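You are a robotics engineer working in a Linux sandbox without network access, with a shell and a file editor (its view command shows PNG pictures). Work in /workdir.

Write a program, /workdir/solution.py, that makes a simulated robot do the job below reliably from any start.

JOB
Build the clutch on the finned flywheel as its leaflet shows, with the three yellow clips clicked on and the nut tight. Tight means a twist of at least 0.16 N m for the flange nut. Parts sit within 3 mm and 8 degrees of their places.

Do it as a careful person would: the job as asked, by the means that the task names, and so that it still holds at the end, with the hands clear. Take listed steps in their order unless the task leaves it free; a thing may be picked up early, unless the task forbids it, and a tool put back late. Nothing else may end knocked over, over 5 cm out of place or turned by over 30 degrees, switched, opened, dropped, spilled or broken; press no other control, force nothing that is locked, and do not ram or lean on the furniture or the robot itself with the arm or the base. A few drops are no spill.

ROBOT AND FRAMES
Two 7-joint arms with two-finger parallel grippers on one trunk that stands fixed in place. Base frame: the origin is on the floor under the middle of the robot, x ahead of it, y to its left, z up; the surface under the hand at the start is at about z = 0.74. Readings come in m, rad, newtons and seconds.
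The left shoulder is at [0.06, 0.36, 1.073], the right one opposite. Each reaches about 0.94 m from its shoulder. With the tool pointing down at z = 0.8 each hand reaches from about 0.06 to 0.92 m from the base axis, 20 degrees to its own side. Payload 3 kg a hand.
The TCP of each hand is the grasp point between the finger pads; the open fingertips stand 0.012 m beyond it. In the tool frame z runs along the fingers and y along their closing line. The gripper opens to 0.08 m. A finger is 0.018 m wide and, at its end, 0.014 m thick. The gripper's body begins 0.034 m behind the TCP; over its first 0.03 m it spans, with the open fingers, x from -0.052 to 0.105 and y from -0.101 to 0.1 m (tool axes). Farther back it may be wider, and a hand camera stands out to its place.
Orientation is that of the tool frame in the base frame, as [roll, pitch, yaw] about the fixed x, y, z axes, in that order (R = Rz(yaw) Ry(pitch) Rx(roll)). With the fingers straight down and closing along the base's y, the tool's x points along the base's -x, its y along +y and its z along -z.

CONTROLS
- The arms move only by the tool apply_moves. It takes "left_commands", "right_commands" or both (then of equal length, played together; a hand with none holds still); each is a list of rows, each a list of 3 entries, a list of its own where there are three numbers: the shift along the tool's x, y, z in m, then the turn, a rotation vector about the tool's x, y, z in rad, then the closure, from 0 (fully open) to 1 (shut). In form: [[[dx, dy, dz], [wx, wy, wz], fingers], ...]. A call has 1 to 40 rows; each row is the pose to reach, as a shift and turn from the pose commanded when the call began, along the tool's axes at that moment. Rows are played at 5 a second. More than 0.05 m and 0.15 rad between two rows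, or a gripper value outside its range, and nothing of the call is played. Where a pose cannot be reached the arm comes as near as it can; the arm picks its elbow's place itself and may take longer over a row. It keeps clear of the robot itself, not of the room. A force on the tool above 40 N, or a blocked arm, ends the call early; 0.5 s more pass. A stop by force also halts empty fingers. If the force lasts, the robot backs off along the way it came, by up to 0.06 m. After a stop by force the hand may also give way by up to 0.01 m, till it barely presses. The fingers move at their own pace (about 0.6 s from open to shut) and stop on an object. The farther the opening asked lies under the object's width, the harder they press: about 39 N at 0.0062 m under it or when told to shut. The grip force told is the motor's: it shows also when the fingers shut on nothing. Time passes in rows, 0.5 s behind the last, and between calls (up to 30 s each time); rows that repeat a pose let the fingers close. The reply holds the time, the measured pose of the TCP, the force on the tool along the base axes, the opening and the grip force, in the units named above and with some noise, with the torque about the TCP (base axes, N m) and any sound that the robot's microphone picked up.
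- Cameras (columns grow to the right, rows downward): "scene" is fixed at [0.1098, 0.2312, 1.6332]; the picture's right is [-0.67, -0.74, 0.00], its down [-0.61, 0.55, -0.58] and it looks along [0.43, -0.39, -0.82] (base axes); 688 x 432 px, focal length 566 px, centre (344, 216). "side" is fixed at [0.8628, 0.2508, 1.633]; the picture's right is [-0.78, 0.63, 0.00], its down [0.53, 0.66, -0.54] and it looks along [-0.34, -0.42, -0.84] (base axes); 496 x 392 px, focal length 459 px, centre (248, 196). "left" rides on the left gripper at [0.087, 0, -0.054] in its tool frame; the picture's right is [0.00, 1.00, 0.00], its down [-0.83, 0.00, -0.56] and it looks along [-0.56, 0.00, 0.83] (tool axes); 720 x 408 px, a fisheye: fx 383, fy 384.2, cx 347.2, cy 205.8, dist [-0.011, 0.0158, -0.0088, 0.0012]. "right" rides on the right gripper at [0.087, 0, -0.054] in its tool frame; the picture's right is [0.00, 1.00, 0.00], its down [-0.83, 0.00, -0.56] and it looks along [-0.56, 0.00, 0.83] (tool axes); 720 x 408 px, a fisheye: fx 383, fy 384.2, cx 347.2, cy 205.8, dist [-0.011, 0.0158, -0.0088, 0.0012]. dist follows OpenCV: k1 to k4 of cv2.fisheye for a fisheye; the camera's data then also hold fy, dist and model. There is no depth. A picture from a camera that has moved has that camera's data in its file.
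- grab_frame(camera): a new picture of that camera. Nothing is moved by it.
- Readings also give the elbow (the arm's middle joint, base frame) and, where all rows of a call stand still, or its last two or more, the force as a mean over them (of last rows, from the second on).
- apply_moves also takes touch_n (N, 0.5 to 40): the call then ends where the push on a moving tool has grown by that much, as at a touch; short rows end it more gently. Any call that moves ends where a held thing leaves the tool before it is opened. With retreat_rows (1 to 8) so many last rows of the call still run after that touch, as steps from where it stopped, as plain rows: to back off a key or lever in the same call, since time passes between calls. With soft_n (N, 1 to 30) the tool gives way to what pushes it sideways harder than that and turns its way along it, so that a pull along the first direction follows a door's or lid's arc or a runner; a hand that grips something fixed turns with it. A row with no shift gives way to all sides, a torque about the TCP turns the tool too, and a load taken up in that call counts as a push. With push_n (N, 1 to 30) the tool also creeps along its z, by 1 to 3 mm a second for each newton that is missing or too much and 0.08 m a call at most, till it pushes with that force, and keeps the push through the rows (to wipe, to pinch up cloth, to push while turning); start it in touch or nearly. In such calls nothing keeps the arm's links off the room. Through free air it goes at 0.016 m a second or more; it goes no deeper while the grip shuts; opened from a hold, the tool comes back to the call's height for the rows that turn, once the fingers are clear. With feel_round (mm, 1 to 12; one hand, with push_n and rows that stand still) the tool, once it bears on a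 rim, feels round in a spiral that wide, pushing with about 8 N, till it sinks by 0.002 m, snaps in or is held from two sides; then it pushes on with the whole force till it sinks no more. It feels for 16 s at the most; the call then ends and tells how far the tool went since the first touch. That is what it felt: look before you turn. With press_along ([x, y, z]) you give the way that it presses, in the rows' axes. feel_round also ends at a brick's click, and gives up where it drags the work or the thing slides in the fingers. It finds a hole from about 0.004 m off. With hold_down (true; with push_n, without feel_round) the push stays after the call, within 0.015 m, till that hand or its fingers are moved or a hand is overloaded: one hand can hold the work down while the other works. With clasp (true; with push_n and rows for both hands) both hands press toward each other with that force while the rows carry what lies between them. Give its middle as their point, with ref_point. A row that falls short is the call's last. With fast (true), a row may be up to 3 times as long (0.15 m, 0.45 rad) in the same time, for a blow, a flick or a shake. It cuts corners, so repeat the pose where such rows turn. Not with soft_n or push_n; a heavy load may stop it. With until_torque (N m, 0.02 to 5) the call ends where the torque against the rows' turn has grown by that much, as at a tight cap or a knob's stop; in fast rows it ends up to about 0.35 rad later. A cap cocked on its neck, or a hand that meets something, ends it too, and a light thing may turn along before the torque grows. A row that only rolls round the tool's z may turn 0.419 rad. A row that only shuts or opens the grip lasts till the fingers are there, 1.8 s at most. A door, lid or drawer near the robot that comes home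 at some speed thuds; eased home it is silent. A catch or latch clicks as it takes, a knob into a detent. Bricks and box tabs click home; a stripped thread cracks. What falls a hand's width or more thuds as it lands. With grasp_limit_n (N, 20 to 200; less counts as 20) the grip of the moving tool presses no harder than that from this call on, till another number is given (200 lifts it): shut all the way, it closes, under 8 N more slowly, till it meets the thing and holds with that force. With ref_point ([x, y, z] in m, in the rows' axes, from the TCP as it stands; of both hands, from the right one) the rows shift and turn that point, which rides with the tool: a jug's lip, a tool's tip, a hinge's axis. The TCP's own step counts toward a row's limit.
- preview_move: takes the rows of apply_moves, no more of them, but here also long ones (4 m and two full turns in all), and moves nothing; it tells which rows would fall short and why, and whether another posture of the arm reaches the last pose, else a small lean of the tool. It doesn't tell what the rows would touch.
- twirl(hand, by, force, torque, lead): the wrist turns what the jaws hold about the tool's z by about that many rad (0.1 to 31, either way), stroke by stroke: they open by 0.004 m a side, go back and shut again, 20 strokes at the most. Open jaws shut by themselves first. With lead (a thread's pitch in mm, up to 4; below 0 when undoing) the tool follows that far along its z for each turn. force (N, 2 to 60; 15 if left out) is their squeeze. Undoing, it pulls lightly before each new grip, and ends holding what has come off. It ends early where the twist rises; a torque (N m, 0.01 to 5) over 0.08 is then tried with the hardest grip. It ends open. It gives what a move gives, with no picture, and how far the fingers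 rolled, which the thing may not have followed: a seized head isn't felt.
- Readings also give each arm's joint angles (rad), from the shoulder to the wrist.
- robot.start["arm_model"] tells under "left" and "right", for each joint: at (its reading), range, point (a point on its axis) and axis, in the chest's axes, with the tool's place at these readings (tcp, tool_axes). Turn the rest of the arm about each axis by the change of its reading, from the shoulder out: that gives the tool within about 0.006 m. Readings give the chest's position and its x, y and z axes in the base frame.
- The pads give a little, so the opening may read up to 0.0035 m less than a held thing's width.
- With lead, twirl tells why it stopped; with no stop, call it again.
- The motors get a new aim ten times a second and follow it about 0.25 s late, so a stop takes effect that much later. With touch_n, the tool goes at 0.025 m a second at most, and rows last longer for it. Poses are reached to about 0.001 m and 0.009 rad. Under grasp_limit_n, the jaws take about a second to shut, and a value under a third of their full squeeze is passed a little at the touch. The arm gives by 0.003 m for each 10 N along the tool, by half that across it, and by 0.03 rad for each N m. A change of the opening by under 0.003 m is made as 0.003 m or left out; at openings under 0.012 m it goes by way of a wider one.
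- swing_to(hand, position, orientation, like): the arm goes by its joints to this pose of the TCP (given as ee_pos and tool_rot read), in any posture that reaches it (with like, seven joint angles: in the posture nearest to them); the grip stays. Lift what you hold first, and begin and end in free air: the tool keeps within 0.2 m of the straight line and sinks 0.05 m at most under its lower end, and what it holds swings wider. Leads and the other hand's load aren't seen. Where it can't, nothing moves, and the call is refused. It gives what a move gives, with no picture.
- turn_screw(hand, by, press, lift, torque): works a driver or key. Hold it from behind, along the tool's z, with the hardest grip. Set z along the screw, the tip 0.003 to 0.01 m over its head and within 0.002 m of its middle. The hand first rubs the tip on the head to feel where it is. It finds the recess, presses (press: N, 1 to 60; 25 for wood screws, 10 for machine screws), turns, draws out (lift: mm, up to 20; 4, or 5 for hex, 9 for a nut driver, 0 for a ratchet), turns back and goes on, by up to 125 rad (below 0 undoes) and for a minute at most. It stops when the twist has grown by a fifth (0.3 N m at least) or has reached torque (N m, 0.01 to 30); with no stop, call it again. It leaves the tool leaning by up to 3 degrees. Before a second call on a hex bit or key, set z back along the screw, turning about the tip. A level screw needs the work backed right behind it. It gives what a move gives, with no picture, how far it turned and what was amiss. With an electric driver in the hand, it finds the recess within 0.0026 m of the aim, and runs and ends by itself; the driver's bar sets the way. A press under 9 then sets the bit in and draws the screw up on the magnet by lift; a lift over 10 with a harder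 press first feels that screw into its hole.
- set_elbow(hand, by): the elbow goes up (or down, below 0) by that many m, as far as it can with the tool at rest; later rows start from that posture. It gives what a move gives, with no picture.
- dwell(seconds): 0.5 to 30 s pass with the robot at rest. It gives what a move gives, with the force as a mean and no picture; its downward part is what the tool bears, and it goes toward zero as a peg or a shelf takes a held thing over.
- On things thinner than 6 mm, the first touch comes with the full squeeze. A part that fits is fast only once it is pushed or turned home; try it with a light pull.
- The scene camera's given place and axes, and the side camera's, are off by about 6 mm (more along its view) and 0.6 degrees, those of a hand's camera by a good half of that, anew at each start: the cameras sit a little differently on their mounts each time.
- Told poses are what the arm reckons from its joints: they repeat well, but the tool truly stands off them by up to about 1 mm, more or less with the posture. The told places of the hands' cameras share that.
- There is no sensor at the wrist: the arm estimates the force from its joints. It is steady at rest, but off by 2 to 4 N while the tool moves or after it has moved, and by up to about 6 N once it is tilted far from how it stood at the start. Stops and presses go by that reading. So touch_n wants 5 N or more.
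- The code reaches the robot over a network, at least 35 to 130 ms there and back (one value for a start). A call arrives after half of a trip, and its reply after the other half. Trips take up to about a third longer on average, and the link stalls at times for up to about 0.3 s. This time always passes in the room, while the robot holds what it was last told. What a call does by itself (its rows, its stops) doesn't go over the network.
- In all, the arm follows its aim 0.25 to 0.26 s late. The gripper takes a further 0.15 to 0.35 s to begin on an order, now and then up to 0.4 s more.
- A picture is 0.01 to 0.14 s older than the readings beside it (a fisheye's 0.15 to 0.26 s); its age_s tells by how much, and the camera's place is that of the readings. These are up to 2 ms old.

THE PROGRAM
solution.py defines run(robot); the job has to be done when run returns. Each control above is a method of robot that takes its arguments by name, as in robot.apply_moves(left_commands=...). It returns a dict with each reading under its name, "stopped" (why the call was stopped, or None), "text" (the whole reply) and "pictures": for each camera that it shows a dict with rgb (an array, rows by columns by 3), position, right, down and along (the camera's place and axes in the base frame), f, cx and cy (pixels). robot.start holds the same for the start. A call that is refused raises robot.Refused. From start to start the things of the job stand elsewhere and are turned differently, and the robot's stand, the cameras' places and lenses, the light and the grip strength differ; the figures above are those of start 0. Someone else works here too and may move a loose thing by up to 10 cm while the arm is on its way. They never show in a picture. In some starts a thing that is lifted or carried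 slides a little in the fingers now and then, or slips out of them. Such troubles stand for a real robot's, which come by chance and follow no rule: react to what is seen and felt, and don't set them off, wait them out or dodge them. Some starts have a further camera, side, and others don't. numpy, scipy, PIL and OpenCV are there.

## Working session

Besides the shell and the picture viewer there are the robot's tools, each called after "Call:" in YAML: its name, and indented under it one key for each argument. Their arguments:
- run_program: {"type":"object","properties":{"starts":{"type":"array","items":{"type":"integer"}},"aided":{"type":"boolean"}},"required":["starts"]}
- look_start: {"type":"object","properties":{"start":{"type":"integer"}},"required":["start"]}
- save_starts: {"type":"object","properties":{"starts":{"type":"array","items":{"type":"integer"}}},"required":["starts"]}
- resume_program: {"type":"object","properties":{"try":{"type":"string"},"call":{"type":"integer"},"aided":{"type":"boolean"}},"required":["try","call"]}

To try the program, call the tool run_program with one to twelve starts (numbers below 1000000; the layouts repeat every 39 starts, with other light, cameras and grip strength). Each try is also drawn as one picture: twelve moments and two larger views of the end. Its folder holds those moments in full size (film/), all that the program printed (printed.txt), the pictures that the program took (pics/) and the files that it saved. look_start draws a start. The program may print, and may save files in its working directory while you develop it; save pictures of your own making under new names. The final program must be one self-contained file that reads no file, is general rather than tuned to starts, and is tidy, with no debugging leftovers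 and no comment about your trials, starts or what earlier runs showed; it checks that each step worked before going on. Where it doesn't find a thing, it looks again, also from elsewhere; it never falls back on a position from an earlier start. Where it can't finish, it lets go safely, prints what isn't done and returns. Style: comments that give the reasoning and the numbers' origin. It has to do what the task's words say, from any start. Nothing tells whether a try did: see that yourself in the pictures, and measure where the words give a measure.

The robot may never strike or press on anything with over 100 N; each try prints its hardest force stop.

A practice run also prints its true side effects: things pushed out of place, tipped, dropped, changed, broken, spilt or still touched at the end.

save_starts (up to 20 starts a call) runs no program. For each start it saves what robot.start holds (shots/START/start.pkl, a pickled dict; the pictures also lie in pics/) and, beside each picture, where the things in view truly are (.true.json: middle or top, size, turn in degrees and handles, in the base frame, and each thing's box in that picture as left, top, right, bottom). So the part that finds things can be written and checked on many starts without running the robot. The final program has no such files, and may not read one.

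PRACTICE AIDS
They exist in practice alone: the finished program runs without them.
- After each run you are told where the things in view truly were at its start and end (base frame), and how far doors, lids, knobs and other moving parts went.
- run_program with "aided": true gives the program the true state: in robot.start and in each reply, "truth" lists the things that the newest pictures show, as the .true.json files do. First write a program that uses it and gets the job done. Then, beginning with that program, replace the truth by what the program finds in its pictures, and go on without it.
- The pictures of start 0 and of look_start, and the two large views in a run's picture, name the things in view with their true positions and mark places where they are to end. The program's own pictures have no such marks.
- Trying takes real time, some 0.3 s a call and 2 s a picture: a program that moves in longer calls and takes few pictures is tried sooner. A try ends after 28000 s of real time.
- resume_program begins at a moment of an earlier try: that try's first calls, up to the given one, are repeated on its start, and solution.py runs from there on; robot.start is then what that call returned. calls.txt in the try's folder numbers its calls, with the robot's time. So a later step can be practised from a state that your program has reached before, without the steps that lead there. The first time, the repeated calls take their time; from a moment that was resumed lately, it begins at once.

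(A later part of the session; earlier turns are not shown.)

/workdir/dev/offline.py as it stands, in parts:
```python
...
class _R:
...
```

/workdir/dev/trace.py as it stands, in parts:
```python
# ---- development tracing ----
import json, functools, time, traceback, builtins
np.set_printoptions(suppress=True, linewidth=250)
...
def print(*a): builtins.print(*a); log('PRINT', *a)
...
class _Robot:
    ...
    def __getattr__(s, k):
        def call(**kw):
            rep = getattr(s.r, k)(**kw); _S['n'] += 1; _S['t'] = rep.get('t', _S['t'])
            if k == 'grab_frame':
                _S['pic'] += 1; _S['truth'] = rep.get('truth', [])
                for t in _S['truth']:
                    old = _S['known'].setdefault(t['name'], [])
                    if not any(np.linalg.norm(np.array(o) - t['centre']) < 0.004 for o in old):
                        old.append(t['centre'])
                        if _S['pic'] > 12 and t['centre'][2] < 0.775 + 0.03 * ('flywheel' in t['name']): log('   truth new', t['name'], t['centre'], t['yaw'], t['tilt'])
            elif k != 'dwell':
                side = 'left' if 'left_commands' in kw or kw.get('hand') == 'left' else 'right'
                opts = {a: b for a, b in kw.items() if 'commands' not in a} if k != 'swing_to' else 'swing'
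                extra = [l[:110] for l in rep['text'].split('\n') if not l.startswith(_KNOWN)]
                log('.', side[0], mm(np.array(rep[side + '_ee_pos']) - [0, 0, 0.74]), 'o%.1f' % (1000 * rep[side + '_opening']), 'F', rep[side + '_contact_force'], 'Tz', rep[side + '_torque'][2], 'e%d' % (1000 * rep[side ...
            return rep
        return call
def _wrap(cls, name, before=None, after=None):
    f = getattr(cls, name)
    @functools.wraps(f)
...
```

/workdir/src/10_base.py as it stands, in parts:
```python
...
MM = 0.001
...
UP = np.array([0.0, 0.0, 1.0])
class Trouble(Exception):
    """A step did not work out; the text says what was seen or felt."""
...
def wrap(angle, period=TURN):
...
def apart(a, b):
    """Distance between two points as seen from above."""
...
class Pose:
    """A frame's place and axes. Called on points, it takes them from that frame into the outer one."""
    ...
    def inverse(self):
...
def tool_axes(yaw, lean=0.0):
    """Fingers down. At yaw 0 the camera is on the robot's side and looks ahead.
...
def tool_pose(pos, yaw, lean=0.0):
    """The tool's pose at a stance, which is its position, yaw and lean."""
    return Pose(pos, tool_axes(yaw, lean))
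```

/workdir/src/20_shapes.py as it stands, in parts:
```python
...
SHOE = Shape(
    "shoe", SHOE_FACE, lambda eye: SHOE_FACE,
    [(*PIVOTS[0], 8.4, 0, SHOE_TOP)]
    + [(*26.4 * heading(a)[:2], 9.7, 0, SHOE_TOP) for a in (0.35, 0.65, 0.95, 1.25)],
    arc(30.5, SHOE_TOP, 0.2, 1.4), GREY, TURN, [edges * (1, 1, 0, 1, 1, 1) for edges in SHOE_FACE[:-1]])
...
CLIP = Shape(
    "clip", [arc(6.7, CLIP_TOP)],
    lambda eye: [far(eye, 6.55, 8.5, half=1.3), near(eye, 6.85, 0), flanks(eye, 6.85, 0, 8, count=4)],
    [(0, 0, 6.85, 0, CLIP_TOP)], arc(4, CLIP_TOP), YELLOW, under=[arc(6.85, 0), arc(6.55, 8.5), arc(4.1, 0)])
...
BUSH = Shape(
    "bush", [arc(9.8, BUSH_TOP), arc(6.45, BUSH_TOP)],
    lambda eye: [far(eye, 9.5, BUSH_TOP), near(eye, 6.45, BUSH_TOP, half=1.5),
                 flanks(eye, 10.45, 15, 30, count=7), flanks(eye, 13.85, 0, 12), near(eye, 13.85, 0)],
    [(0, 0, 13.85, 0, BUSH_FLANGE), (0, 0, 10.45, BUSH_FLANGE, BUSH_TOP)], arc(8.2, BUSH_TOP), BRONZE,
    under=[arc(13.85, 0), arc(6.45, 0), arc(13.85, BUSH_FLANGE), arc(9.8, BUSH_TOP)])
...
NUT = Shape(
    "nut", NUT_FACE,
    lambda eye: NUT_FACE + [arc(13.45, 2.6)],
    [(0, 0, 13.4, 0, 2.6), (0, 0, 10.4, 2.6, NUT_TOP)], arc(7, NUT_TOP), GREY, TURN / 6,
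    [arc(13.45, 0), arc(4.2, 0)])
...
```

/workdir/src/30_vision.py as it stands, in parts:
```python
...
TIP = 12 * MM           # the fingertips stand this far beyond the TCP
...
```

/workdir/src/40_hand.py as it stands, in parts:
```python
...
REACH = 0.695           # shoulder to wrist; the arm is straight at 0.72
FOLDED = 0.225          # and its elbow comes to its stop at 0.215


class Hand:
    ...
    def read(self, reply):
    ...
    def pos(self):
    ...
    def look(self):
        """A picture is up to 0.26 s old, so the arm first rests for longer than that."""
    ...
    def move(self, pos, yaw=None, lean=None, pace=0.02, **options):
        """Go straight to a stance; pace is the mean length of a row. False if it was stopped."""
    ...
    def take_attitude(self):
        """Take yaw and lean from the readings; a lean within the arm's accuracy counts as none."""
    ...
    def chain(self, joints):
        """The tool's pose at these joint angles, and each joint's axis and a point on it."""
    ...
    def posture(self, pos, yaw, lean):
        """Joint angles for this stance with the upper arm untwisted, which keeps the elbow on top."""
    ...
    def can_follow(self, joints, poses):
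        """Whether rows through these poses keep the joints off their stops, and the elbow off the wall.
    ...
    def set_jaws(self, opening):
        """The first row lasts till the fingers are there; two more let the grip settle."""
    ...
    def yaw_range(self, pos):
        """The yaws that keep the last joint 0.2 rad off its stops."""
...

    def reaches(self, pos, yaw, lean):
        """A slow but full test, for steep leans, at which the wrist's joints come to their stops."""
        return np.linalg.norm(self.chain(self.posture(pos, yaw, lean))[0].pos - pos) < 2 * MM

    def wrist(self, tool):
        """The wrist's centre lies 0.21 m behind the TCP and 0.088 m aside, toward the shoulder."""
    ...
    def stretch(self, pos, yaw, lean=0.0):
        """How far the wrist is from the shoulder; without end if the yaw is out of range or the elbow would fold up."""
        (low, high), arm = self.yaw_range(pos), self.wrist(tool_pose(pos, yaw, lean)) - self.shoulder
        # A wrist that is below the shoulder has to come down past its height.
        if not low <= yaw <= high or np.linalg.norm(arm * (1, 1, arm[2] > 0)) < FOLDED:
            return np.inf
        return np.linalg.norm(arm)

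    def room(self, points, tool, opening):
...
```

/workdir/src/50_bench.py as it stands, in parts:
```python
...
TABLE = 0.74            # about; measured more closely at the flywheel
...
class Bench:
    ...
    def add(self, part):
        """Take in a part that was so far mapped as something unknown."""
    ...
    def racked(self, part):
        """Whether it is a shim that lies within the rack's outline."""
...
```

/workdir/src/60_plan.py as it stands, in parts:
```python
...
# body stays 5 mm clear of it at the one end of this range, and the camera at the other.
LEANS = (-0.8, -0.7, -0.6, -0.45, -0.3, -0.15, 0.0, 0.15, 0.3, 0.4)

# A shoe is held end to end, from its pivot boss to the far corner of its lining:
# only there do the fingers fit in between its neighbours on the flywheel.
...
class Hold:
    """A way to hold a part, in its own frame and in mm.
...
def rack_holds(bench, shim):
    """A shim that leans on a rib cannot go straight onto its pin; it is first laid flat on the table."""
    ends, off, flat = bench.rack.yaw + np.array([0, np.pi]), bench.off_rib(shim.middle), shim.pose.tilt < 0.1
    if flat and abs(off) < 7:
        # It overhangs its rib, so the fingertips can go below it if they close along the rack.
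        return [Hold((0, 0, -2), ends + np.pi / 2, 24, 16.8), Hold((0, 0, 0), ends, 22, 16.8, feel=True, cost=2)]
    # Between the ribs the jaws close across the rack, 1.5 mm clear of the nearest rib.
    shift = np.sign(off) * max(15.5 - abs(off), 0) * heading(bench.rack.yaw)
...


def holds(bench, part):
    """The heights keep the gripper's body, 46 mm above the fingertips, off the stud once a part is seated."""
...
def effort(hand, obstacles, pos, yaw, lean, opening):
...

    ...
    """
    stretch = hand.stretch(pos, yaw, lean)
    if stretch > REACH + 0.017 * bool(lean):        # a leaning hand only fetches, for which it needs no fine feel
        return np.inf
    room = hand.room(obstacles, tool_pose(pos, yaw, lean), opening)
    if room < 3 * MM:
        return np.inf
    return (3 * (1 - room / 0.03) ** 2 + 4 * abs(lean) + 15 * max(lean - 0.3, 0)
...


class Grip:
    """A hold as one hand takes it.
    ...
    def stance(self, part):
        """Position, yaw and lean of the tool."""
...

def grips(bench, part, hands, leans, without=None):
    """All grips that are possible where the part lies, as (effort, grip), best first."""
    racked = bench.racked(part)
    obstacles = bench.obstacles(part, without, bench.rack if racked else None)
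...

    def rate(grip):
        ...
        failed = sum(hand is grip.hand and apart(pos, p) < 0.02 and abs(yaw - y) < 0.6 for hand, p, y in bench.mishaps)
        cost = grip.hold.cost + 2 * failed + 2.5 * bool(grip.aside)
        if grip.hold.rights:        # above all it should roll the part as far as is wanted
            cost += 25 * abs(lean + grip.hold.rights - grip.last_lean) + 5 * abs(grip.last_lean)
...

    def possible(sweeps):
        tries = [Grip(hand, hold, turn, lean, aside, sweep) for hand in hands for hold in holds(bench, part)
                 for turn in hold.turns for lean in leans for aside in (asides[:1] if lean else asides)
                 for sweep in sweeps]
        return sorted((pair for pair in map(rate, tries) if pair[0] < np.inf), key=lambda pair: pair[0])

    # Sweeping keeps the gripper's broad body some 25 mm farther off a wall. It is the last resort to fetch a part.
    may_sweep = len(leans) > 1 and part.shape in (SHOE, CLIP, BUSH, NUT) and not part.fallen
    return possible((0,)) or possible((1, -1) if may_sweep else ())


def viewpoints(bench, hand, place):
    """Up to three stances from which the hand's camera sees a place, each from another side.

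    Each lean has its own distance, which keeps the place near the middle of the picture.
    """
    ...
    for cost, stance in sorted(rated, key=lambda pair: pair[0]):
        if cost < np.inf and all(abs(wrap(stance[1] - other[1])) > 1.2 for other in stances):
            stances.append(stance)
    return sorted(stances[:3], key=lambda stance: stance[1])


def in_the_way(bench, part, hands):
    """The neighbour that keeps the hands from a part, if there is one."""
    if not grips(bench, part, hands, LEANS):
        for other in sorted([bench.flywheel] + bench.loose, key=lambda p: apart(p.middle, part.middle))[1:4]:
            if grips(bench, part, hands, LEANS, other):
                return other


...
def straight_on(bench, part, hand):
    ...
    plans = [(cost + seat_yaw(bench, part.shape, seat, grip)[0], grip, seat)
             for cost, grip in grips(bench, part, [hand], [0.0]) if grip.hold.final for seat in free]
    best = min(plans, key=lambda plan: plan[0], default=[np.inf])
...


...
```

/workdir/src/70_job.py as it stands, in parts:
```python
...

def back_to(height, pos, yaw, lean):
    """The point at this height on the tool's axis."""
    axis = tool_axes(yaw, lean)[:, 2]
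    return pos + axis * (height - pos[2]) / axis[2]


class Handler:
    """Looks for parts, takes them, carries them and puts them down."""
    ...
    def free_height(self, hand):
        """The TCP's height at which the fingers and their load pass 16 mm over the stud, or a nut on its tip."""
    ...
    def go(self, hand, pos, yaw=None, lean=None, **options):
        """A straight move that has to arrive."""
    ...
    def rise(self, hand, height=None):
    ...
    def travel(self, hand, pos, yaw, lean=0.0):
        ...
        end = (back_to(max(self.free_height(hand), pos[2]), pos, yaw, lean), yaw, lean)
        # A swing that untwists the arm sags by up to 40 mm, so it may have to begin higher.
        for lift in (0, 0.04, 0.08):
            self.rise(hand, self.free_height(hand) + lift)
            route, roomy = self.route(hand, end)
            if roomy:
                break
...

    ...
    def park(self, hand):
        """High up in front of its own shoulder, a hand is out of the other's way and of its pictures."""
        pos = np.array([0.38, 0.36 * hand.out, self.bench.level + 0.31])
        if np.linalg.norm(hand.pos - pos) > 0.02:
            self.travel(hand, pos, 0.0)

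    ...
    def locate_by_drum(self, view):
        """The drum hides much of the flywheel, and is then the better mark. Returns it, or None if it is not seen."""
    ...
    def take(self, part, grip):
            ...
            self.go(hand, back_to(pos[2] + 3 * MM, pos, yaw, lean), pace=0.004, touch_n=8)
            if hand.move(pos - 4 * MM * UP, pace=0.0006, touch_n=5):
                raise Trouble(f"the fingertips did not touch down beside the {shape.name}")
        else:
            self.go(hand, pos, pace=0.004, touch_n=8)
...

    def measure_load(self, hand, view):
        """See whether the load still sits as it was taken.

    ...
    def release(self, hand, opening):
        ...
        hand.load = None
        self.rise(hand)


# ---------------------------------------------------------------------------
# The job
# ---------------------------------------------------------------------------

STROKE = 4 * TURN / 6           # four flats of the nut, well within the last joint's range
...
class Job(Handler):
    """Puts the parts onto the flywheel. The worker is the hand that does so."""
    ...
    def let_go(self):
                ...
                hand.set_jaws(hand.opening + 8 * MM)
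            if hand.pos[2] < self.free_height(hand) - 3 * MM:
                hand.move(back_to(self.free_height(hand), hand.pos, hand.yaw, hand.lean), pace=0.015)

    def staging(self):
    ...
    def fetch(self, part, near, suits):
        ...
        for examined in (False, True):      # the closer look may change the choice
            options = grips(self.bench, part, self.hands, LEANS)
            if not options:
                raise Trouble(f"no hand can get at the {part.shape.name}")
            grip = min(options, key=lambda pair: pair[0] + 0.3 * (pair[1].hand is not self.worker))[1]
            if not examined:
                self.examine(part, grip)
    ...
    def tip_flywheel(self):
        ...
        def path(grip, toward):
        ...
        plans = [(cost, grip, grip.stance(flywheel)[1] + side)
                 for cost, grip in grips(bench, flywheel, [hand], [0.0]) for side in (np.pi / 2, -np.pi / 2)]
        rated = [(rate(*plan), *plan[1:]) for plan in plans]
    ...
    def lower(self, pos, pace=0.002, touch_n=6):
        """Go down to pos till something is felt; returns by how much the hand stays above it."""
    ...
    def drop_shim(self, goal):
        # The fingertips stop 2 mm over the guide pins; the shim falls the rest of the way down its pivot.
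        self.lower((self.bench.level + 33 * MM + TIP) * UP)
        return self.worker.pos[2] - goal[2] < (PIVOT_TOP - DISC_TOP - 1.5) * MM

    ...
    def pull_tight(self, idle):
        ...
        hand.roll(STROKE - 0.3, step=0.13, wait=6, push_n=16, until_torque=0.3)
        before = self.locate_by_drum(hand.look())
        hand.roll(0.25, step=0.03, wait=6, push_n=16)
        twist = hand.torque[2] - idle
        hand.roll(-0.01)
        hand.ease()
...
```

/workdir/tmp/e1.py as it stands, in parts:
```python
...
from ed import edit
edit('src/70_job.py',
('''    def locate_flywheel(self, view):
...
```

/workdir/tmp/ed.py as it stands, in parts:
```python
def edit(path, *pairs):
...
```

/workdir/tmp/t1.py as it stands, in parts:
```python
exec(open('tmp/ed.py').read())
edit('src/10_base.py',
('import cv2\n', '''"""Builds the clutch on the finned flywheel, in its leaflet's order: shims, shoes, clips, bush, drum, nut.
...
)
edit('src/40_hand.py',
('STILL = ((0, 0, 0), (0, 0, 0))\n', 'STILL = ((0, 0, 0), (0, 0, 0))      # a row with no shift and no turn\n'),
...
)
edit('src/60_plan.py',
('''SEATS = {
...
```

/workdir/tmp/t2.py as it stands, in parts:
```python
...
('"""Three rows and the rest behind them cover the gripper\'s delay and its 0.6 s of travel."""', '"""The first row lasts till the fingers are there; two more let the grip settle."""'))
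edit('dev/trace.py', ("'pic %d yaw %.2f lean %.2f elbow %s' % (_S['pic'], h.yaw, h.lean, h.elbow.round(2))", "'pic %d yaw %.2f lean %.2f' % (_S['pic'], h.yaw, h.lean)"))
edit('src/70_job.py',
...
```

```bash
cd /workdir && cat dev/resume.py; grep -h "route -> (., False)" -A1 runs/04[4-9]*/log.txt runs/050*/log.txt | grep swing | cut -c1-140; for r in 147:1 151:1 151:3 149:2; do s=${r%:*}; k=${r#*:}; echo "=== $s setback $k"; n=$(grep -n "PRINT Setback $k" runs/050_start$s/log.txt | cut -d: -f1); sed -n "$((n-22)),$((n))p" runs/050_start$s/log.txt | grep -v "route\|refit" | cut -c1-170; done
```

```text
# ---- restoring the job's state in a resumed try (set RUN, CALL before) ----
import pickle, glob, os
class _Start:
    def __init__(s, r, start): s.r = r; s.start = start
    def __getattr__(s, k): return getattr(s.r, k)
def restore(robot, run, call):
    SH = {s.name: s for s in (FLYWHEEL, SHIM, SHOE, CLIP, BUSH, DRUM, NUT, RACK)}; P = lambda p: Pose(p[0], np.array(p[1]))
    job = Job(_Start(robot, pickle.load(open('/workdir/shots/0/start.pkl', 'rb'))))
    rows = [json.loads(l) for l in open('/workdir/runs/%s/views.jsonl' % run)]
    before = [d for d in rows if d['call'] <= call]; d = next((d for d in rows if d['call'] > call), rows[-1])
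    rep = robot.dwell(seconds=0.5); b = job.bench
    for h in job.hands:
        h.read(rep); h.take_attitude(); h.closure = float(np.clip(1 - h.opening / WIDE, 0, 1))
        m = [e for e in before + [d] if e['side'] == h.side][-1]; h.mount, h.told_mount = P(m['mount']), P(m['told'])
        w = [e['wood'] for e in rows if e['side'] == h.side and e['wood']]; h.wood = complex(*w[0]) if w else None
    b.level = d['level']; b.seated = [(SH[s], P(p)) for s, p in d['seated']]; b.flywheel = Part(assembly(b.seated), P(d['fw']))
    b.loose = [Part(SH[s], P(p)) for s, p in d['loose']]; b.rack = d['rack'] and Part(RACK, P(d['rack']))
    f = '/workdir/runs/%s/map.npz' % run
    if os.path.exists(f): z = np.load(f); b.fixtures, b.bare = z['fixtures'], z['bare']
    job.worker = job.hands[d['side'] == 'right']; job.calibrated = [job.worker]
    return job
 146   192    . r [ 456.7 -169.4  110.2] o23.9 F [1.1, 1.8, 0.2] Tz 0.03 e-307 swing 
 358   470    . r [ 457.8 -170.6  109.5] o20.8 F [0.9, 0.8, 0.9] Tz 0.14 e-310 swing 
 246   315    . r [728.3  63.8 129.4] o80.1 F [-0.1, -1.4, -0.2] Tz 0.08 e-191 swing 
 251   320    . r [762.7   3.3 130. ] o80.1 F [-0.5, -0.4, -0.9] Tz -0.07 e-215 swing 
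 366   468    . r [ 654.5 -186.   110.5] o22.8 F [0.5, 0.7, -1.0] Tz 0.2 e-296 swing 
 604   762    . r [ 654.8 -186.1  110.3] o20.5 F [-0.5, 1.0, -1.2] Tz 0.04 e-295 swing 
 515   629     . r [ 766.9 -280.1   99.9] o23.4 F [-1.3, -1.8, -1.4] Tz -0.13 e-344 swing 
 591   730     . r [ 441.9 -151.5   59.3] o24.1 F [-0.7, 0.2, -1.2] Tz -0.15 e-475 swing ['the right forearm leant on something, up to 69 N'
 844  1092      . r [ 834.2 -131.2  109.6] o79.4 F [0.2, -1.1, 0.6] Tz 0.09 e-246 swing 
 474   624     . r [ 802.5 -383.   112.5] o40.7 F [1.9, 1.2, 1.2] Tz -0.22 e-428 swing ['the right forearm leant on something, up to 27 N', 
=== 147 setback 1
  86   107    look -> pic 25 yaw 0.20 lean 0.00
  86   107    load shim [ 0.4 -0.1 10.2] shift [-0. -0. -0.] tilt 0.00 m0.95 
  86   107    measure_flywheel -> [ 680.8 -137.5   -0.4] y71.8 t0.00 m0.94
  87   108    . r [ 656.4 -142.6   53.9] o15.8 F [-2.1, 0.1, 1.1] Tz 0.0 e-275  
  89   109    look -> pic 26 yaw 0.20 lean 0.00
  89   109    load shim [ 0.4 -0.1 10.2] shift [0.  0.1 0. ] tilt 0.01 m0.90 
  89   109    measure_flywheel -> [ 680.8 -137.6   -0.5] y71.4 t0.00 m0.94
  90   110    . r [ 656.3 -142.7   54.7] o15.8 F [-1.3, -1.1, 0.3] Tz 0.15 e-276  
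  90   110   line_up -> goal [ 656.4 -142.5   29.7] off [-0.1 -0.2 25. ]
  91   112    . r [ 656.5 -142.2   48.2] o15.8 F [-3.3, -0.5, 2.0] Tz 0.06 e-275 {'touch_n': 6} ['stopped in row 6 (right hand): the force on the tool changed by as much 
  91   112   lower -> 3.7
  91   112   line_up 
  92   113    . r [ 656.6 -142.4   54. ] o15.8 F [-1.8, 0.1, -0.3] Tz 0.04 e-276  
  94   114    look -> pic 27 yaw 0.20 lean 0.00
  94   114    load shim [ 0.5 -0.2 10.3] shift [ 0.  -0.2  0. ] tilt 0.02 m0.75 
  94   114    measure_flywheel -> [ 681.  -137.6   -0.4] y71.4 t0.00 m0.92
  94   114   line_up -> goal [ 656.5 -142.2   29.9] off [ 0.2 -0.1 24.1]
  95   115    . r [ 656.7 -142.2   48.1] o15.8 F [-1.4, 0.7, 0.5] Tz 0.1 e-276 {'touch_n': 6} ['stopped in row 5 (right hand): the force on the tool changed by as much as
  95   115   lower -> 3.6
  95   115  PRINT Setback 1: the shim would not go on.
=== 151 setback 1
  44    55    . r [618.4   9.7 130.2] o80.0 F [1.5, -0.9, 0.0] Tz 0.05 e-222 swing 
  46    56    look -> pic 14 yaw 0.63 lean -0.00
  46    56    find_rest -> [595.6  -5.9  15. ] y0.0 t0.00 m1.00 
  46    56    find_rest -> [595.6  40.   15. ] y0.0 t0.00 m1.00 
  46    56    find_rest -> [595.6  86.1  15. ] y0.0 t0.00 m0.92 
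  46    56   look_at_shims -> [595.4  40.1  -0.1] y90.0 t0.00
  46    56   find_fallen spots [[591.0, -4.0], [597.0, 282.0], [689.0, 329.0], [597.0, 355.0], [664.0, 408.0], [592.0, 414.0], [972.0, 353.0]]
  47    62   . r [618.1  10.1 130.2] o80.0 F [0.7, -1.9, 0.9] Tz 0.11 e-220  
  48    63   . r [503.3 -14.  140.2] o80.0 F [2.1, -0.7, -0.1] Tz -0.03 e-251 swing 
  50    64   look -> pic 15 yaw 0.74 lean -0.00
  50    64   locate_by_drum -> None
  50    64   locate -> True flywheel [491.3 -24.4  -0. ] y111.0 t0.00 m0.82 
  51    68   . r [503.5 -33.7 100.3] o80.0 F [0.2, 0.2, 0.6] Tz -0.06 e-243 swing 
  53    69   look -> pic 16 yaw -0.66 lean 0.00
  54    73   . r [483.6 -11.9 100.4] o80.0 F [1.9, 1.0, 0.8] Tz -0.11 e-241 swing 
  56    74   look -> pic 17 yaw 2.14 lean 0.00
  57    77   . r [477.6 -30.4 100.3] o80.0 F [1.7, 0.1, 2.0] Tz -0.17 e-247 swing 
  59    78   look -> pic 18 yaw 3.54 lean -0.00
  59    78  PRINT Setback 1: the pictures of the flywheel do not agree.
=== 151 setback 3
 340   429   make_sure shoe
 341   430    . r [436.9 -10.4 109.9] o58.8 F [0.0, -0.9, 0.3] Tz -0.22 e-245 swing 
 343   431     look -> pic 91 yaw 1.42 lean -0.00
 343   431     measure_flywheel -> [435.6 -25.4  -0.1] y108.6 t0.00 m0.89
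 343   431    find_on_seat -> shoe [0.1 0.1 0.9] y0.3 t0.01 m0.90 
 343   431  mount ======== shoe
 343   431   fetch shoe
 343   431    examine shoe [798.5 177.9  -0.1] y-61.5 t0.00 left yaw -0.52 lean 0.15 feel 0
 344   434     . r [ 379.4 -360.5  309.5] o58.8 F [-0.4, -0.7, 0.1] Tz -0.18 e-359 swing 
 345   437     . l [815.5 171.8  99.9] o79.9 F [-0.6, -0.6, -0.8] Tz 0.07 e290 swing 
 347   438     look -> pic 92 yaw -0.51 lean 0.15
 347   438     locate -> True shoe [797.6 177.7  -0. ] y-61.4 t0.00 m1.00 
 347   438    take shoe [797.6 177.7  -0. ] y-61.4 t0.00 left yaw -0.51 lean 0.15 feel 0
 348   440     . l [815.4 172.1 100.5] o59.9 F [-0.8, -0.6, -0.5] Tz 0.17 e290  
 349   441     . l [820.8 168.9  49.3] o59.9 F [-0.6, 0.3, 0.6] Tz -0.02 e287  
 351   442     look -> pic 93 yaw -0.51 lean 0.15
 352   443     . l [822.1 167.2  42. ] o59.9 F [-1.3, 0.0, -0.1] Tz -0.03 e285  
 353   445     . l [824.7 167.3  18.2] o59.9 F [-0.8, 0.6, 2.0] Tz 0.11 e285 {'touch_n': 8} 
 354   447     . l [824.7 166.6  17.6] o0.0 F [-0.6, 0.2, 1.0] Tz -0.07 e285  
 354   447  PRINT Setback 3: the jaws closed to 0.0 mm on the shoe.
=== 149 setback 2
 633   847     measure_flywheel -> [ 675.8 -130.6   -0.2] y27.2 t0.00 m0.80
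 633   847    find_on_seat -> nut [0.1 0.4 0.4] y-81.4 t0.01 m0.80 
 634   850    . r [ 675.9 -130.1   78.7] o30.1 F [1.6, -0.2, 0.7] Tz 0.25 e-290  
 635   852    . r [ 675.9 -130.4   78.8] o18.9 F [1.1, -0.1, 0.9] Tz 0.36 e-290  
 635   852    pull_tight 0.16
 636   858     . r [ 677.7 -129.5   77.7] o0.0 F [1.3, 2.4, 2.3] Tz 0.3 e-229 {'push_n': 16, 'until_torque': 0.3} ['stopped in row 25 (right hand): the held thing left th
 638   860     look -> pic 147 yaw 0.46 lean 0.00
 638   860      locate -> False drum [ 676.1 -130.5   21.8] y-2.9 t0.00 m0.23 
 638   860     locate_by_drum -> None
 639   863     . r [ 677.4 -127.2   77.7] o0.0 F [-5.1, -0.5, 14.9] Tz 0.31 e-222 {'push_n': 16} 
 640   864     . r [ 677.4 -127.3   77.6] o0.0 F [-4.8, -0.2, 14.5] Tz 0.36 e-223  
 641   865     . r [ 677.4 -127.4   77.7] o0.0 F [-1.0, 1.5, 7.2] Tz 0.33 e-223  
 643   866     look -> pic 148 yaw 0.22 lean 0.00
 643   866      locate -> False drum [ 676.1 -130.5   21.8] y-2.9 t0.00 m0.26 
 643   866     locate_by_drum -> None
 643   866    pull_tight -> False
 644   869    . r [ 676.9 -127.5   77.8] o30.1 F [3.1, -0.1, -0.9] Tz 0.3 e-224  
 645   871    . r [ 678.1 -128.9   78.6] o30.1 F [1.4, 2.2, -0.1] Tz 0.1 e-319  
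 647   872     look -> pic 149 yaw 3.37 lean -0.00
 647   872       locate -> False drum [ 676.8 -130.9   21.6] y-5.1 t0.00 m0.12 
 647   872      locate_by_drum -> None
 647   872      locate -> False flywheel [ 676.4 -131.    -0.4] y25.1 t0.00 m0.14 
 647   872  PRINT Setback 2: the flywheel is not where it was.
```

```bash
cd /workdir && cat > tmp/a2.py <<'EOF'
exec(open('/workdir/dev/offline.py').read())
import glob
np.set_printoptions(suppress=True, precision=2, linewidth=200)
job=Job(_R()); seen=set()
for f in sorted(glob.glob('runs/0[345]*/views.jsonl')):
    for d in map(json.loads,open(f)):
        p=Pose(d['pose'][0],np.array(d['pose'][1])); h=job.hands[d['side']=='right']; h.pose=p; h.take_attitude()
        if abs(h.lean)<0.25: continue
        key=(d['side'],tuple((p.pos[:2]/0.08).round()),round(h.yaw*2),round(h.lean,1))
        if key in seen: continue
        seen.add(key); q=h.posture(p.pos,h.yaw,h.lean); tool,ax,pts=h.chain(q)
        rot=Rotation.from_matrix(p.axes@tool.axes.T).magnitude()
        if q[5]<0.5 or rot>0.05: print(f[5:17],d['pic'],d['side'],p.pos,'y%.2f l%.2f'%(h.yaw,h.lean),q,'miss %.0f %.2f'%(1000*np.linalg.norm(tool.pos-p.pos),rot))
EOF
python3 tmp/a2.py
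```

```text
033_start58/ 59 right [ 0.74 -0.11  0.84] y0.68 l0.30 [ 0.35  0.72  0.    1.73  0.24  0.41 -0.54] miss 0 0.00
034_start46/ 98 right [ 0.73 -0.18  0.79] y2.66 l-0.30 [ 0.27  0.79 -0.    1.73 -0.48  0.45 -1.97] miss 0 0.00
035_start40/ 2 right [ 0.46 -0.1   0.79] y-0.00 l0.40 [ 0.47  0.42  0.    2.38 -1.66  0.18  2.08] miss 0 0.03
037_start44/ 19 right [ 0.71 -0.    0.84] y0.79 l0.30 [ 0.5   0.79  0.    1.61  0.19  0.46 -0.45] miss 0 0.00
037_start44/ 27 right [0.49 0.07 0.84] y1.56 l0.30 [ 0.79  0.5   0.    2.1   0.57  0.39 -1.28] miss 0 0.00
037_start44/ 35 right [ 0.45 -0.11  0.84] y0.88 l0.30 [ 0.71  0.22 -0.    2.6   1.05  0.06 -1.22] miss 0 0.00
037_start44/ 114 right [ 0.5  -0.07  0.84] y-0.52 l0.30 [ 0.59  0.33 -0.    2.35 -0.7   0.42  1.75] miss 0 0.00
037_start44/ 131 left [ 0.5  -0.07  0.84] y-0.53 l0.30 [ 0.76  0.49  0.    2.16 -0.33  0.21  0.55] miss 0 0.00
037_start44/ 149 right [ 0.5  -0.07  0.84] y2.62 l-0.30 [ 0.59  0.33 -0.    2.34 -0.7   0.42 -1.39] miss 0 0.00
037_start46/ 19 right [ 0.52 -0.12  0.84] y0.27 l0.30 [ 0.4   0.31 -0.    2.48 -0.66  0.06  0.78] miss 0 0.00
037_start46/ 20 right [ 0.52 -0.12  0.8 ] y0.27 l0.30 [ 0.36  0.43  0.    2.39 -0.91  0.04  1.  ] miss 0 0.01
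037_start46/ 23 right [0.46 0.   0.84] y-0.30 l0.30 [ 0.74  0.36  0.    2.31 -0.7   0.41  1.67] miss 0 0.00
037_start46/ 25 right [ 0.48 -0.    0.77] y-0.25 l0.30 [ 0.68  0.54  0.    2.22 -0.88  0.31  1.77] miss 0 0.00
037_start46/ 31 right [ 0.43 -0.27  0.84] y0.26 l0.30 [ 0.23  0.09  0.    2.93 -0.05 -0.19  0.02] miss 0 0.00
037_start46/ 32 right [ 0.45 -0.26  0.79] y0.27 l0.30 [ 0.24  0.33  0.    2.84 -0.02 -0.33 -0.  ] miss 0 0.00
037_start46/ 35 right [0.61 0.1  0.84] y1.27 l0.30 [ 0.69  0.72 -0.    1.72  0.36  0.48 -0.89] miss 0 0.00
037_start46/ 59 right [ 0.42 -0.07  0.79] y-0.52 l0.40 [ 0.68  0.38  0.    2.44 -1.16  0.41  2.08] miss 0 0.21
037_start46/ 81 right [ 0.42 -0.08  0.79] y-0.90 l0.40 [ 0.7   0.37 -0.    2.44 -0.89  0.52  2.08] miss 0 0.35
037_start46/ 87 right [ 0.46 -0.22  0.79] y-0.51 l0.40 [ 0.28  0.31 -0.    2.54 -1.57  0.28  2.08] miss 0 0.24
037_start46/ 139 right [ 0.52 -0.15  0.79] y0.52 l0.40 [ 0.35  0.48 -0.    2.55 -0.23 -0.29  0.07] miss 0 0.01
037_start46/ 205 right [ 0.51 -0.07  0.8 ] y-0.79 l0.40 [ 0.62  0.47 -0.    2.21 -0.84  0.54  2.08] miss 0 0.07
037_start46/ 223 right [ 0.51 -0.02  0.79] y-0.26 l0.40 [ 0.64  0.53 -0.    2.18 -1.08  0.35  1.92] miss 0 0.00
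038_start41/ 65 right [0.62 0.07 0.79] y-0.00 l0.40 [ 0.65  0.79 -0.    1.74 -0.72  0.37  1.29] miss 0 0.01
038_start41/ 71 right [ 0.41 -0.07  0.79] y3.15 l-0.60 [ 0.69  0.36  0.    2.46 -1.98  0.4  -0.54] miss 0 0.00
038_start41/ 116 right [ 0.43 -0.06  0.79] y3.08 l-0.30 [ 0.6   0.4   0.    2.44 -1.22  0.19 -1.29] miss 0 0.00
038_start41/ 122 left [ 0.46 -0.05  0.79] y-1.57 l0.40 [ 0.84  0.55  0.    2.16  1.13  0.29 -1.8 ] miss 0 0.01
038_start41/ 130 right [0.4  0.01 0.79] y0.52 l0.40 [ 0.68  0.46  0.    2.3  -1.86  0.06  2.  ] miss 0 0.00
038_start44/ 25 right [0.47 0.09 0.84] y0.23 l0.30 [ 0.81  0.49  0.    2.12 -0.55  0.32  1.09] miss 0 0.00
038_start44/ 29 right [ 0.7  -0.4   0.84] y-0.00 l0.30 [-0.06  0.55 -0.    2.07  0.08  0.23 -0.13] miss 0 0.00
038_start44/ 85 right [ 0.51 -0.06  0.79] y-0.52 l0.40 [ 0.59  0.5   0.    2.23 -1.02  0.42  2.06] miss 0 0.00
038_start44/ 113 right [ 0.52 -0.06  0.77] y-0.53 l0.40 [ 0.57  0.55 -0.    2.19 -1.06  0.41  2.08] miss 0 0.01
038_start44/ 135 right [ 0.43 -0.24  0.79] y-1.26 l0.40 [ 0.37  0.24 -0.    2.63 -0.97  0.49  2.08] miss 0 0.47
039_start88/ 28 left [0.7  0.25 0.85] y-0.26 l0.30 [ 0.18  0.54 -0.    2.04  0.09  0.27 -0.17] miss 0 0.01
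039_start88/ 30 left [0.57 0.32 0.85] y-2.88 l-0.30 [ 0.01  0.26  0.    2.5  -0.69  0.12 -2.2 ] miss 0 0.01
039_start88/ 31 left [0.53 0.32 0.85] y0.00 l0.30 [-0.01  0.19 -0.    2.66 -0.49 -0.01  0.48] miss 0 0.00
039_start88/ 96 right [ 0.82 -0.43  0.85] y-0.00 l0.30 [-0.1   0.81  0.    1.54  0.06  0.5  -0.14] miss 0 0.00
039_start92/ 81 right [ 0.84 -0.43  0.77] y-0.01 l0.30 [-0.09  1.04  0.    1.33  0.06  0.47 -0.13] miss 0 0.00
040_start101 67 left [0.79 0.11 0.84] y-3.47 l-0.60 [ 0.33  0.84  0.    1.67 -0.    0.03 -3.14] miss 0 0.00
040_start93/ 54 right [0.55 0.19 0.84] y1.26 l0.30 [ 0.83  0.76 -0.    1.64  0.27  0.48 -0.65] miss 0 0.01
040_start98/ 142 right [ 0.82 -0.34  0.85] y-0.01 l0.30 [ 0.02  0.8   0.    1.56 -0.02  0.48  0.04] miss 0 0.00
040_start98/ 268 right [ 0.42 -0.44  0.85] y-1.31 l0.30 [-0.26 -0.03  0.    2.83 -0.96  0.32  1.96] miss 0 0.00
040_start98/ 269 right [ 0.36 -0.44  0.85] y-1.31 l0.30 [-0.36 -0.17 -0.    3.   -1.08  0.28  1.99] miss 0 0.00
040_start98/ 270 right [ 0.39 -0.46  0.85] y-1.57 l0.30 [-0.29 -0.07 -0.    2.87 -0.86  0.38  2.08] miss 0 0.01
040_start98/ 271 right [ 0.31 -0.43  0.85] y-1.31 l0.30 [-0.37 -0.29 -0.    3.04 -1.1   0.27  2.  ] miss 54 0.08
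040_start98/ 360 right [ 0.29 -0.44  0.85] y-1.05 l0.30 [-0.56 -0.34  0.    3.04 -1.38  0.14  1.85] miss 90 0.15
040_start98/ 449 right [ 0.42 -0.47  0.8 ] y-1.57 l0.40 [-0.31  0.18 -0.    2.7  -1.26  0.4   2.08] miss 0 0.39
040_start98/ 531 right [ 0.33 -0.47  0.8 ] y-1.57 l0.40 [-0.43  0.04 -0.    2.91 -1.54  0.36  2.08] miss 0 0.57
041_start104 193 right [ 0.53 -0.4   0.85] y-1.05 l0.30 [-0.11  0.18 -0.    2.53 -0.78  0.34  1.66] miss 0 0.00
041_start104 196 right [ 0.57 -0.44  0.79] y-1.58 l0.40 [-0.12  0.46 -0.    2.28 -0.88  0.52  2.08] miss 0 0.17
041_start104 202 right [ 0.51 -0.17  0.79] y1.61 l0.40 [ 0.39  0.41  0.    2.37  1.06  0.43 -2.21] miss 0 0.00
041_start104 252 right [ 0.4  -0.32  0.79] y-1.06 l0.40 [ 0.08  0.19  0.    2.75 -1.53  0.36  2.08] miss 0 0.55
041_start106 133 right [ 0.78 -0.06  0.85] y3.46 l-0.45 [ 0.39  0.83  0.    1.56 -0.1   0.31 -2.99] miss 0 0.01
045_start114 81 right [ 0.84 -0.26  0.84] y2.88 l-0.45 [ 0.13  0.88 -0.    1.48 -0.44  0.4  -2.37] miss 0 0.00
045_start114 82 right [ 0.86 -0.26  0.79] y2.89 l-0.45 [ 0.12  1.07  0.    1.28 -0.42  0.41 -2.41] miss 0 0.00
045_start120 60 right [0.74 0.04 0.76] y0.42 l0.30 [ 0.54  1.08  0.    1.28 -0.08  0.48  0.18] miss 0 0.00
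045_start120 86 right [ 0.6  -0.45  0.84] y-1.04 l0.30 [-0.18  0.36  0.    2.3  -0.69  0.36  1.5 ] miss 0 0.01
048_start113 176 right [ 0.81 -0.12  0.85] y3.22 l-0.70 [ 0.24  0.86  0.    1.53 -1.08  0.12 -1.94] miss 0 0.00
048_start113 177 right [ 0.86 -0.11  0.79] y3.20 l-0.70 [ 0.25  1.16 -0.    1.18 -0.84  0.16 -2.17] miss 0 0.00
048_start130 64 left [0.78 0.05 0.84] y-3.69 l-0.45 [ 0.41  0.88 -0.    1.5   0.19  0.32 -3.44] miss 0 0.00
048_start130 65 left [0.8  0.03 0.79] y-3.69 l-0.45 [ 0.42  1.06 -0.    1.3   0.18  0.34 -3.43] miss 0 0.00
048_start135 50 right [ 0.85 -0.15  0.79] y2.73 l-0.60 [ 0.27  1.08  0.    1.23 -0.85  0.5  -1.76] miss 0 0.00
048_start136 82 left [0.62 0.14 0.79] y-0.52 l0.40 [ 0.5   0.62 -0.    2.11  1.07  0.01 -1.09] miss 0 0.00
048_start136 109 left [0.6  0.16 0.79] y-0.47 l0.30 [ 0.43  0.55 -0.    2.27  0.5   0.03 -0.54] miss 0 0.01
048_start136 110 left [0.6  0.15 0.76] y-0.47 l0.30 [ 0.45  0.65 -0.    2.18  0.65  0.01 -0.67] miss 0 0.00
048_start141 112 right [ 0.82 -0.23  0.84] y3.40 l-0.45 [ 0.17  0.82 -0.    1.61  0.15  0.26 -3.37] miss 0 0.00
048_start141 113 right [ 0.84 -0.23  0.79] y3.40 l-0.45 [ 0.17  1.   -0.    1.43  0.15  0.27 -3.37] miss 0 0.00
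048_start141 123 right [ 0.84 -0.13  0.84] y3.40 l-0.45 [ 0.29  0.96  0.    1.34 -0.03  0.39 -3.09] miss 0 0.00
048_start141 125 right [ 0.87 -0.12  0.77] y3.40 l-0.45 [ 0.29  1.25 -0.    0.99 -0.03  0.45 -3.09] miss 0 0.00
048_start144 117 left [0.79 0.06 0.79] y-2.91 l-0.45 [ 0.41  1.01  0.    1.35 -0.59  0.49 -2.02] miss 0 0.01
048_start144 152 right [ 0.83 -0.14  0.84] y3.14 l-0.45 [ 0.28  0.92  0.    1.41 -0.31  0.39 -2.6 ] miss 0 0.00
048_start144 153 right [ 0.85 -0.14  0.8 ] y3.14 l-0.45 [ 0.27  1.06 -0.    1.26 -0.3   0.4  -2.62] miss 0 0.01
048_start146 56 right [ 0.73 -0.11  0.84] y3.37 l-0.30 [ 0.35  0.7  -0.    1.77 -0.1   0.38 -2.93] miss 0 0.01
049_start126 97 right [ 0.64 -0.12  0.79] y0.71 l0.30 [ 0.43  0.63 -0.    2.06  0.47  0.18 -0.74] miss 0 0.01
050_start113 165 right [ 0.5  -0.13  0.78] y-0.26 l0.40 [ 0.42  0.43 -0.    2.37 -1.46  0.25  2.08] miss 0 0.02
050_start135 60 left [0.8  0.11 0.84] y-3.61 l-0.70 [ 0.41  0.89 -0.    1.54  1.09  0.05 -3.65] miss 0 0.63
050_start135 61 left [0.84 0.09 0.79] y-3.60 l-0.60 [ 0.35  1.11 -0.    1.28  0.37  0.17 -3.59] miss 0 0.00
050_start152 154 right [ 0.81 -0.12  0.85] y3.24 l-0.70 [ 0.24  0.86  0.    1.54 -1.07  0.1  -1.96] miss 0 0.00
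```

```bash
cd /workdir && cp -r src tmp/src_ctx12b && cat > tmp/e2.py <<'EOF'
import sys; sys.path.insert(0,'tmp')
from ed import edit
edit('src/40_hand.py',
('''FOLDED = 0.225          # and its elbow comes to its stop at 0.215
''','''FOLDED = 0.225          # and its elbow comes to its stop at 0.215
PARKED = np.array([0.38, 0.36, 1.05])       # high in front of its shoulder, a hand is out of the other's way and view
'''),
('''    def reaches(self, pos, yaw, lean):
        """A slow but full test, for steep leans, at which the wrist's joints come to their stops."""
        return np.linalg.norm(self.chain(self.posture(pos, yaw, lean))[0].pos - pos) < 2 * MM
''','''    def can_descend(self, height, pos, yaw, lean):
        """Whether the arm gets to a stance from this height on the tool's axis: a slow but full test.

        At steep leans the wrist's joints come to their stops, and the arm would then swing its elbow out to the wall.
        """
        poses = [tool_pose(at, yaw, lean) for at in np.linspace(back_to(max(height, pos[2]), pos, yaw, lean), pos, 6)]
        joints = self.posture(poses[0].pos, yaw, lean)
        miss = poses[0].inverse() @ self.chain(joints)[0]
        return (np.linalg.norm(miss.pos) < 2 * MM and Rotation.from_matrix(miss.axes).magnitude() < 0.02
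                and self.can_follow(joints, poses))
'''),
('''        """How far the wrist is from the shoulder; without end if the yaw is out of range or the elbow would fold up."""
        (low, high), arm = self.yaw_range(pos), self.wrist(tool_pose(pos, yaw, lean)) - self.shoulder
        # A wrist that is below the shoulder has to come down past its height.
        if not low <= yaw <= high or np.linalg.norm(arm * (1, 1, arm[2] > 0)) < FOLDED:
            return np.inf
        return np.linalg.norm(arm)
''','''        """How far the wrist is from the shoulder; without end for a stance that is barred in another way."""
        (low, high), wrist = self.yaw_range(pos), self.wrist(tool_pose(pos, yaw, lean))
        arm = wrist - self.shoulder
        # A wrist that is below the shoulder has to come down past its height.
        folded = np.linalg.norm(arm * (1, 1, arm[2] > 0)) < FOLDED
        # It needs 0.09 m, and the other hand, which is parked meanwhile, 0.1 m.
        crowded = apart(wrist, PARKED * (1, -self.out, 1)) < 0.24
        return np.linalg.norm(arm) if low <= yaw <= high and not folded and not crowded else np.inf
'''))
edit('src/10_base.py',
('''    return Pose(pos, tool_axes(yaw, lean))
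''','''    return Pose(pos, tool_axes(yaw, lean))


def back_to(height, pos, yaw, lean):
    """The point at this height on the tool's axis."""
    axis = tool_axes(yaw, lean)[:, 2]
    return pos + axis * (height - pos[2]) / axis[2]
'''))
edit('src/60_plan.py',
('''LEANS = (-0.8, -0.7, -0.6, -0.45, -0.3, -0.15, 0.0, 0.15, 0.3, 0.4)
''','''LEANS = (-0.8, -0.7, -0.6, -0.45, -0.3, -0.15, 0.0, 0.15, 0.3, 0.4)
HOVER = TABLE + 0.115   # a hand comes down along its axis from this height at most, and goes back the same way
'''),
('''    if stretch > REACH + 0.017 * bool(lean):        # a leaning hand only fetches, for which it needs no fine feel
        return np.inf
''','''    if stretch > REACH + 0.017 * bool(lean):        # a leaning hand only fetches, for which it needs no fine feel
        return np.inf
    if lean and hand.stretch(back_to(HOVER, pos, yaw, lean), yaw, lean) > REACH:
        return np.inf
'''),
('''def grips(bench, part, hands, leans, without=None):
    """All grips that are possible where the part lies, as (effort, grip), best first."""
''','''def grips(bench, part, hands, leans=(0.0,), sweeps=(0,), without=None):
    """All grips that are possible where the part lies, as (effort, grip), best first. The first hand is preferred."""
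'''),
('''        cost = grip.hold.cost + 2 * failed + 2.5 * bool(grip.aside)
''','''        cost = grip.hold.cost + 2 * failed + 2.5 * bool(grip.aside) + 0.3 * hands.index(grip.hand)
'''),
('''    def possible(sweeps):
        tries = [Grip(hand, hold, turn, lean, aside, sweep) for hand in hands for hold in holds(bench, part)
                 for turn in hold.turns for lean in leans for aside in (asides[:1] if lean else asides)
                 for sweep in sweeps]
        return sorted((pair for pair in map(rate, tries) if pair[0] < np.inf), key=lambda pair: pair[0])

    # Sweeping keeps the gripper's broad body some 25 mm farther off a wall. It is the last resort to fetch a part.
    may_sweep = len(leans) > 1 and part.shape in (SHOE, CLIP, BUSH, NUT) and not part.fallen
    return possible((0,)) or possible((1, -1) if may_sweep else ())
''','''    tries = [Grip(hand, hold, turn, lean, aside, sweep) for hand in hands for hold in holds(bench, part)
             for turn in hold.turns for lean in leans for aside in (asides[:1] if lean else asides) for sweep in sweeps]
    return sorted((pair for pair in map(rate, tries) if pair[0] < np.inf), key=lambda pair: pair[0])


def fetching_grip(bench, part, hands, without=None):
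    """The best grip, upright or leaning, with which to move a part; None if there is none."""
    # Sweeping keeps the gripper's broad body some 25 mm farther off a wall. It is the last resort.
    may_sweep = part.shape in (SHOE, CLIP, BUSH, NUT) and not part.fallen
    for sweeps in [(0,)] + [(1, -1)] * may_sweep:
        for _, grip in grips(bench, part, hands, LEANS, sweeps, without):
            if grip.hand.can_descend(HOVER, *grip.stance(part)):
                return grip
'''),
('''        if cost < np.inf and all(abs(wrap(stance[1] - other[1])) > 1.2 for other in stances):
            stances.append(stance)
''','''        another_side = all(abs(wrap(stance[1] - other[1])) > 1.2 for other in stances)
        if cost < np.inf and another_side and hand.can_descend(HOVER, *stance):
            stances.append(stance)
'''),
('''    if not grips(bench, part, hands, LEANS):
''','''    if not fetching_grip(bench, part, hands):
'''),
('''            if grips(bench, part, hands, LEANS, other):
''','''            if fetching_grip(bench, part, hands, other):
'''),
('''grips(bench, part, [hand], [0.0]) if''','''grips(bench, part, [hand]) if'''),
('''        # It overhangs its rib, so the fingertips can go below it if they close along the rack.
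        return [Hold((0, 0, -2), ends + np.pi / 2, 24, 16.8), Hold((0, 0, 0), ends, 22, 16.8, feel=True, cost=2)]
''','''        # Where it overhangs its rib on both sides, the fingertips can go below it and close along the rack.
        return ([Hold((0, 0, -2), ends + np.pi / 2, 24, 16.8)] * bool(abs(off) < 2)
                + [Hold((0, 0, 0), ends, 22, 16.8, feel=True, cost=2)])
'''))
edit('src/70_job.py',
('''def back_to(height, pos, yaw, lean):
    """The point at this height on the tool's axis."""
    axis = tool_axes(yaw, lean)[:, 2]
    return pos + axis * (height - pos[2]) / axis[2]


''',''),
('''        # A swing that untwists the arm sags by up to 40 mm, so it may have to begin higher.
        for lift in (0, 0.04, 0.08):
            self.rise(hand, self.free_height(hand) + lift)
            route, roomy = self.route(hand, end)
''','''        self.rise(hand)
        # A swing that untwists the arm sags by up to 40 mm, so it may have to begin higher.
        for height in self.free_height(hand) + np.array([0, 0.04, 0.08]):
            if hand.pos[2] < height - 0.01:
                self.go(hand, np.append(hand.pos[:2], height))
            route, roomy = self.route(hand, end)
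'''),
('''        """High up in front of its own shoulder, a hand is out of the other's way and of its pictures."""
        pos = np.array([0.38, 0.36 * hand.out, self.bench.level + 0.31])
''','''        pos = PARKED * (1, hand.out, 1)
'''),
('''            if hand.move(pos - 4 * MM * UP, pace=0.0006, touch_n=5):
                raise Trouble(f"the fingertips did not touch down beside the {shape.name}")
''','''            self.touch_down(hand, pos)
            if self.bench.racked(part):
                self.close_in(hand, hold.width)
                self.touch_down(hand, pos)
'''),
('''    def measure_load(self, hand, view):
''','''    def touch_down(self, hand, pos):
        if hand.move(pos - 4 * MM * UP, pace=0.0006, touch_n=5):
            raise Trouble("the fingertips did not touch down")

    def close_in(self, hand, width):
        """Bring the jaws to within a millimetre of a shim, with the fingertips half its thickness above the rack.

        A fingertip that stands beyond the rack's edge, and a hair below it, would else strike it at full speed.
        """
        floor = hand.pos[2]
        for _ in range(10):         # the first steps only take the push off
            if hand.pos[2] < floor + 0.5 * MM:
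                hand.move(hand.pos + 0.4 * MM * UP)
        hand.set_jaws(width + 1.5 * MM)

    def measure_load(self, hand, view):
'''),
('''            if hand.pos[2] < self.free_height(hand) - 3 * MM:
                hand.move(back_to(self.free_height(hand), hand.pos, hand.yaw, hand.lean), pace=0.015)
''','''            for lean in (hand.lean, 0.0):       # along the fingers, or failing that straight up
                if hand.pos[2] < self.free_height(hand) - 3 * MM:
                    hand.move(back_to(self.free_height(hand), hand.pos, hand.yaw, lean), pace=0.015)
'''),
('''            options = grips(self.bench, part, self.hands, LEANS)
            if not options:
                raise Trouble(f"no hand can get at the {part.shape.name}")
            grip = min(options, key=lambda pair: pair[0] + 0.3 * (pair[1].hand is not self.worker))[1]
''','''            grip = fetching_grip(self.bench, part, sorted(self.hands, key=lambda hand: hand is not self.worker))
            if not grip:
                raise Trouble(f"no hand can get at the {part.shape.name}")
'''),
('''grips(bench, flywheel, [hand], [0.0])''','''grips(bench, flywheel, [hand])'''),
('''        self.lower((self.bench.level + 33 * MM + TIP) * UP)
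''','''        self.lower((self.bench.level + 33 * MM + TIP) * UP, touch_n=9)
'''),
('''        before = self.locate_by_drum(hand.look())
''','''        before = self.locate_by_drum(hand.look())
        if hand.opening < 15 * MM:
            raise Trouble("the nut has left the fingers")
'''))
edit('dev/trace.py',
("""                extra = [l[:110] for l in rep['text'].split('\\n') if not l.startswith(_KNOWN)]
""","""                extra = [l[:110] for l in rep['text'].split('\\n') if not l.startswith(_KNOWN)]
                hp = [l for l in rep['text'].split('\\n') if l.startswith('hardest press')]
                if hp and max(map(float, re.findall(r'[0-9]+\\.?[0-9]*', hp[0])), default=0) > 30: extra += [hp[0][:110]]
"""),
("import json, functools,","import re, json, functools,"))
EOF
python3 tmp/e2.py; grep -n "reaches\|grips(" src/*.py; awk 'length>120' src/*.py; cat dev/replay.py | head -30
```

```text
src/30_vision.py:177:def fit(views, shape, pose, doubt, reaches=(5, 3, 2, 2), behind=None):
src/30_vision.py:180:    reaches says for each round how many pixels away an edge is still looked for.
src/30_vision.py:183:    for reach in reaches:
src/30_vision.py:276:    calibrate(hand, [view], reaches=(3, 2, 2))
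src/30_vision.py:279:def calibrate(hand, views, shape=None, pose=None, reaches=(6, 4, 3, 2, 2)):
src/30_vision.py:291:    for reach in reaches:
src/60_plan.py:152:def grips(bench, part, hands, leans=(0.0,), sweeps=(0,), without=None):
src/60_plan.py:178:        for _, grip in grips(bench, part, hands, LEANS, sweeps, without):
src/60_plan.py:236:             for cost, grip in grips(bench, part, [hand]) if grip.hold.final for seat in free]
src/70_job.py:353:                if cost < np.inf and suits(part) and hand.reaches(pos, yaw, lean):
src/70_job.py:561:                 for cost, grip in grips(bench, flywheel, [hand]) for side in (np.pi / 2, -np.pi / 2)]
exec(open('/workdir/dev/load.py').read())
SH={s.name:s for s in (FLYWHEEL,SHIM,SHOE,CLIP,BUSH,DRUM,NUT,RACK)}
_P=lambda p: Pose(p[0],np.array(p[1]))
def run_views(run,pics):
    """views with the state the program had when it took them"""
    rows={d['pic']:d for d in map(json.loads,open(run+'/views.jsonl'))}
    pngs=[p for p in sorted(glob.glob(run+'/pics/*.png'),key=lambda p:int(os.path.basename(p).split('_')[0])) if not os.path.basename(p).startswith('000_')]
    out=[]
    for n in (pics if pics is not None else rows):
        d=rows[n]; h=FakeHand(d); h.mount=_P(d['mount']); h.pose=_P(d['pose']); h.wood=d['wood'] and complex(*d['wood'])
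        v=View(h,read_pic(pngs[n-1])); v.d=d; v.name=str(n)
        v.seated=[(SH[s],_P(p)) for s,p in d['seated']]; v.fw=d['fw'] and _P(d['fw']); v.loose=[Part(SH[s],_P(p)) for s,p in d['loose']]
        v.load=d['load'] and (SH[d['load'][0]],v.tool@_P(d['load'][1])); v.rack=d['rack'] and Part(RACK,_P(d['rack'])); out.append(v)
    return out
```

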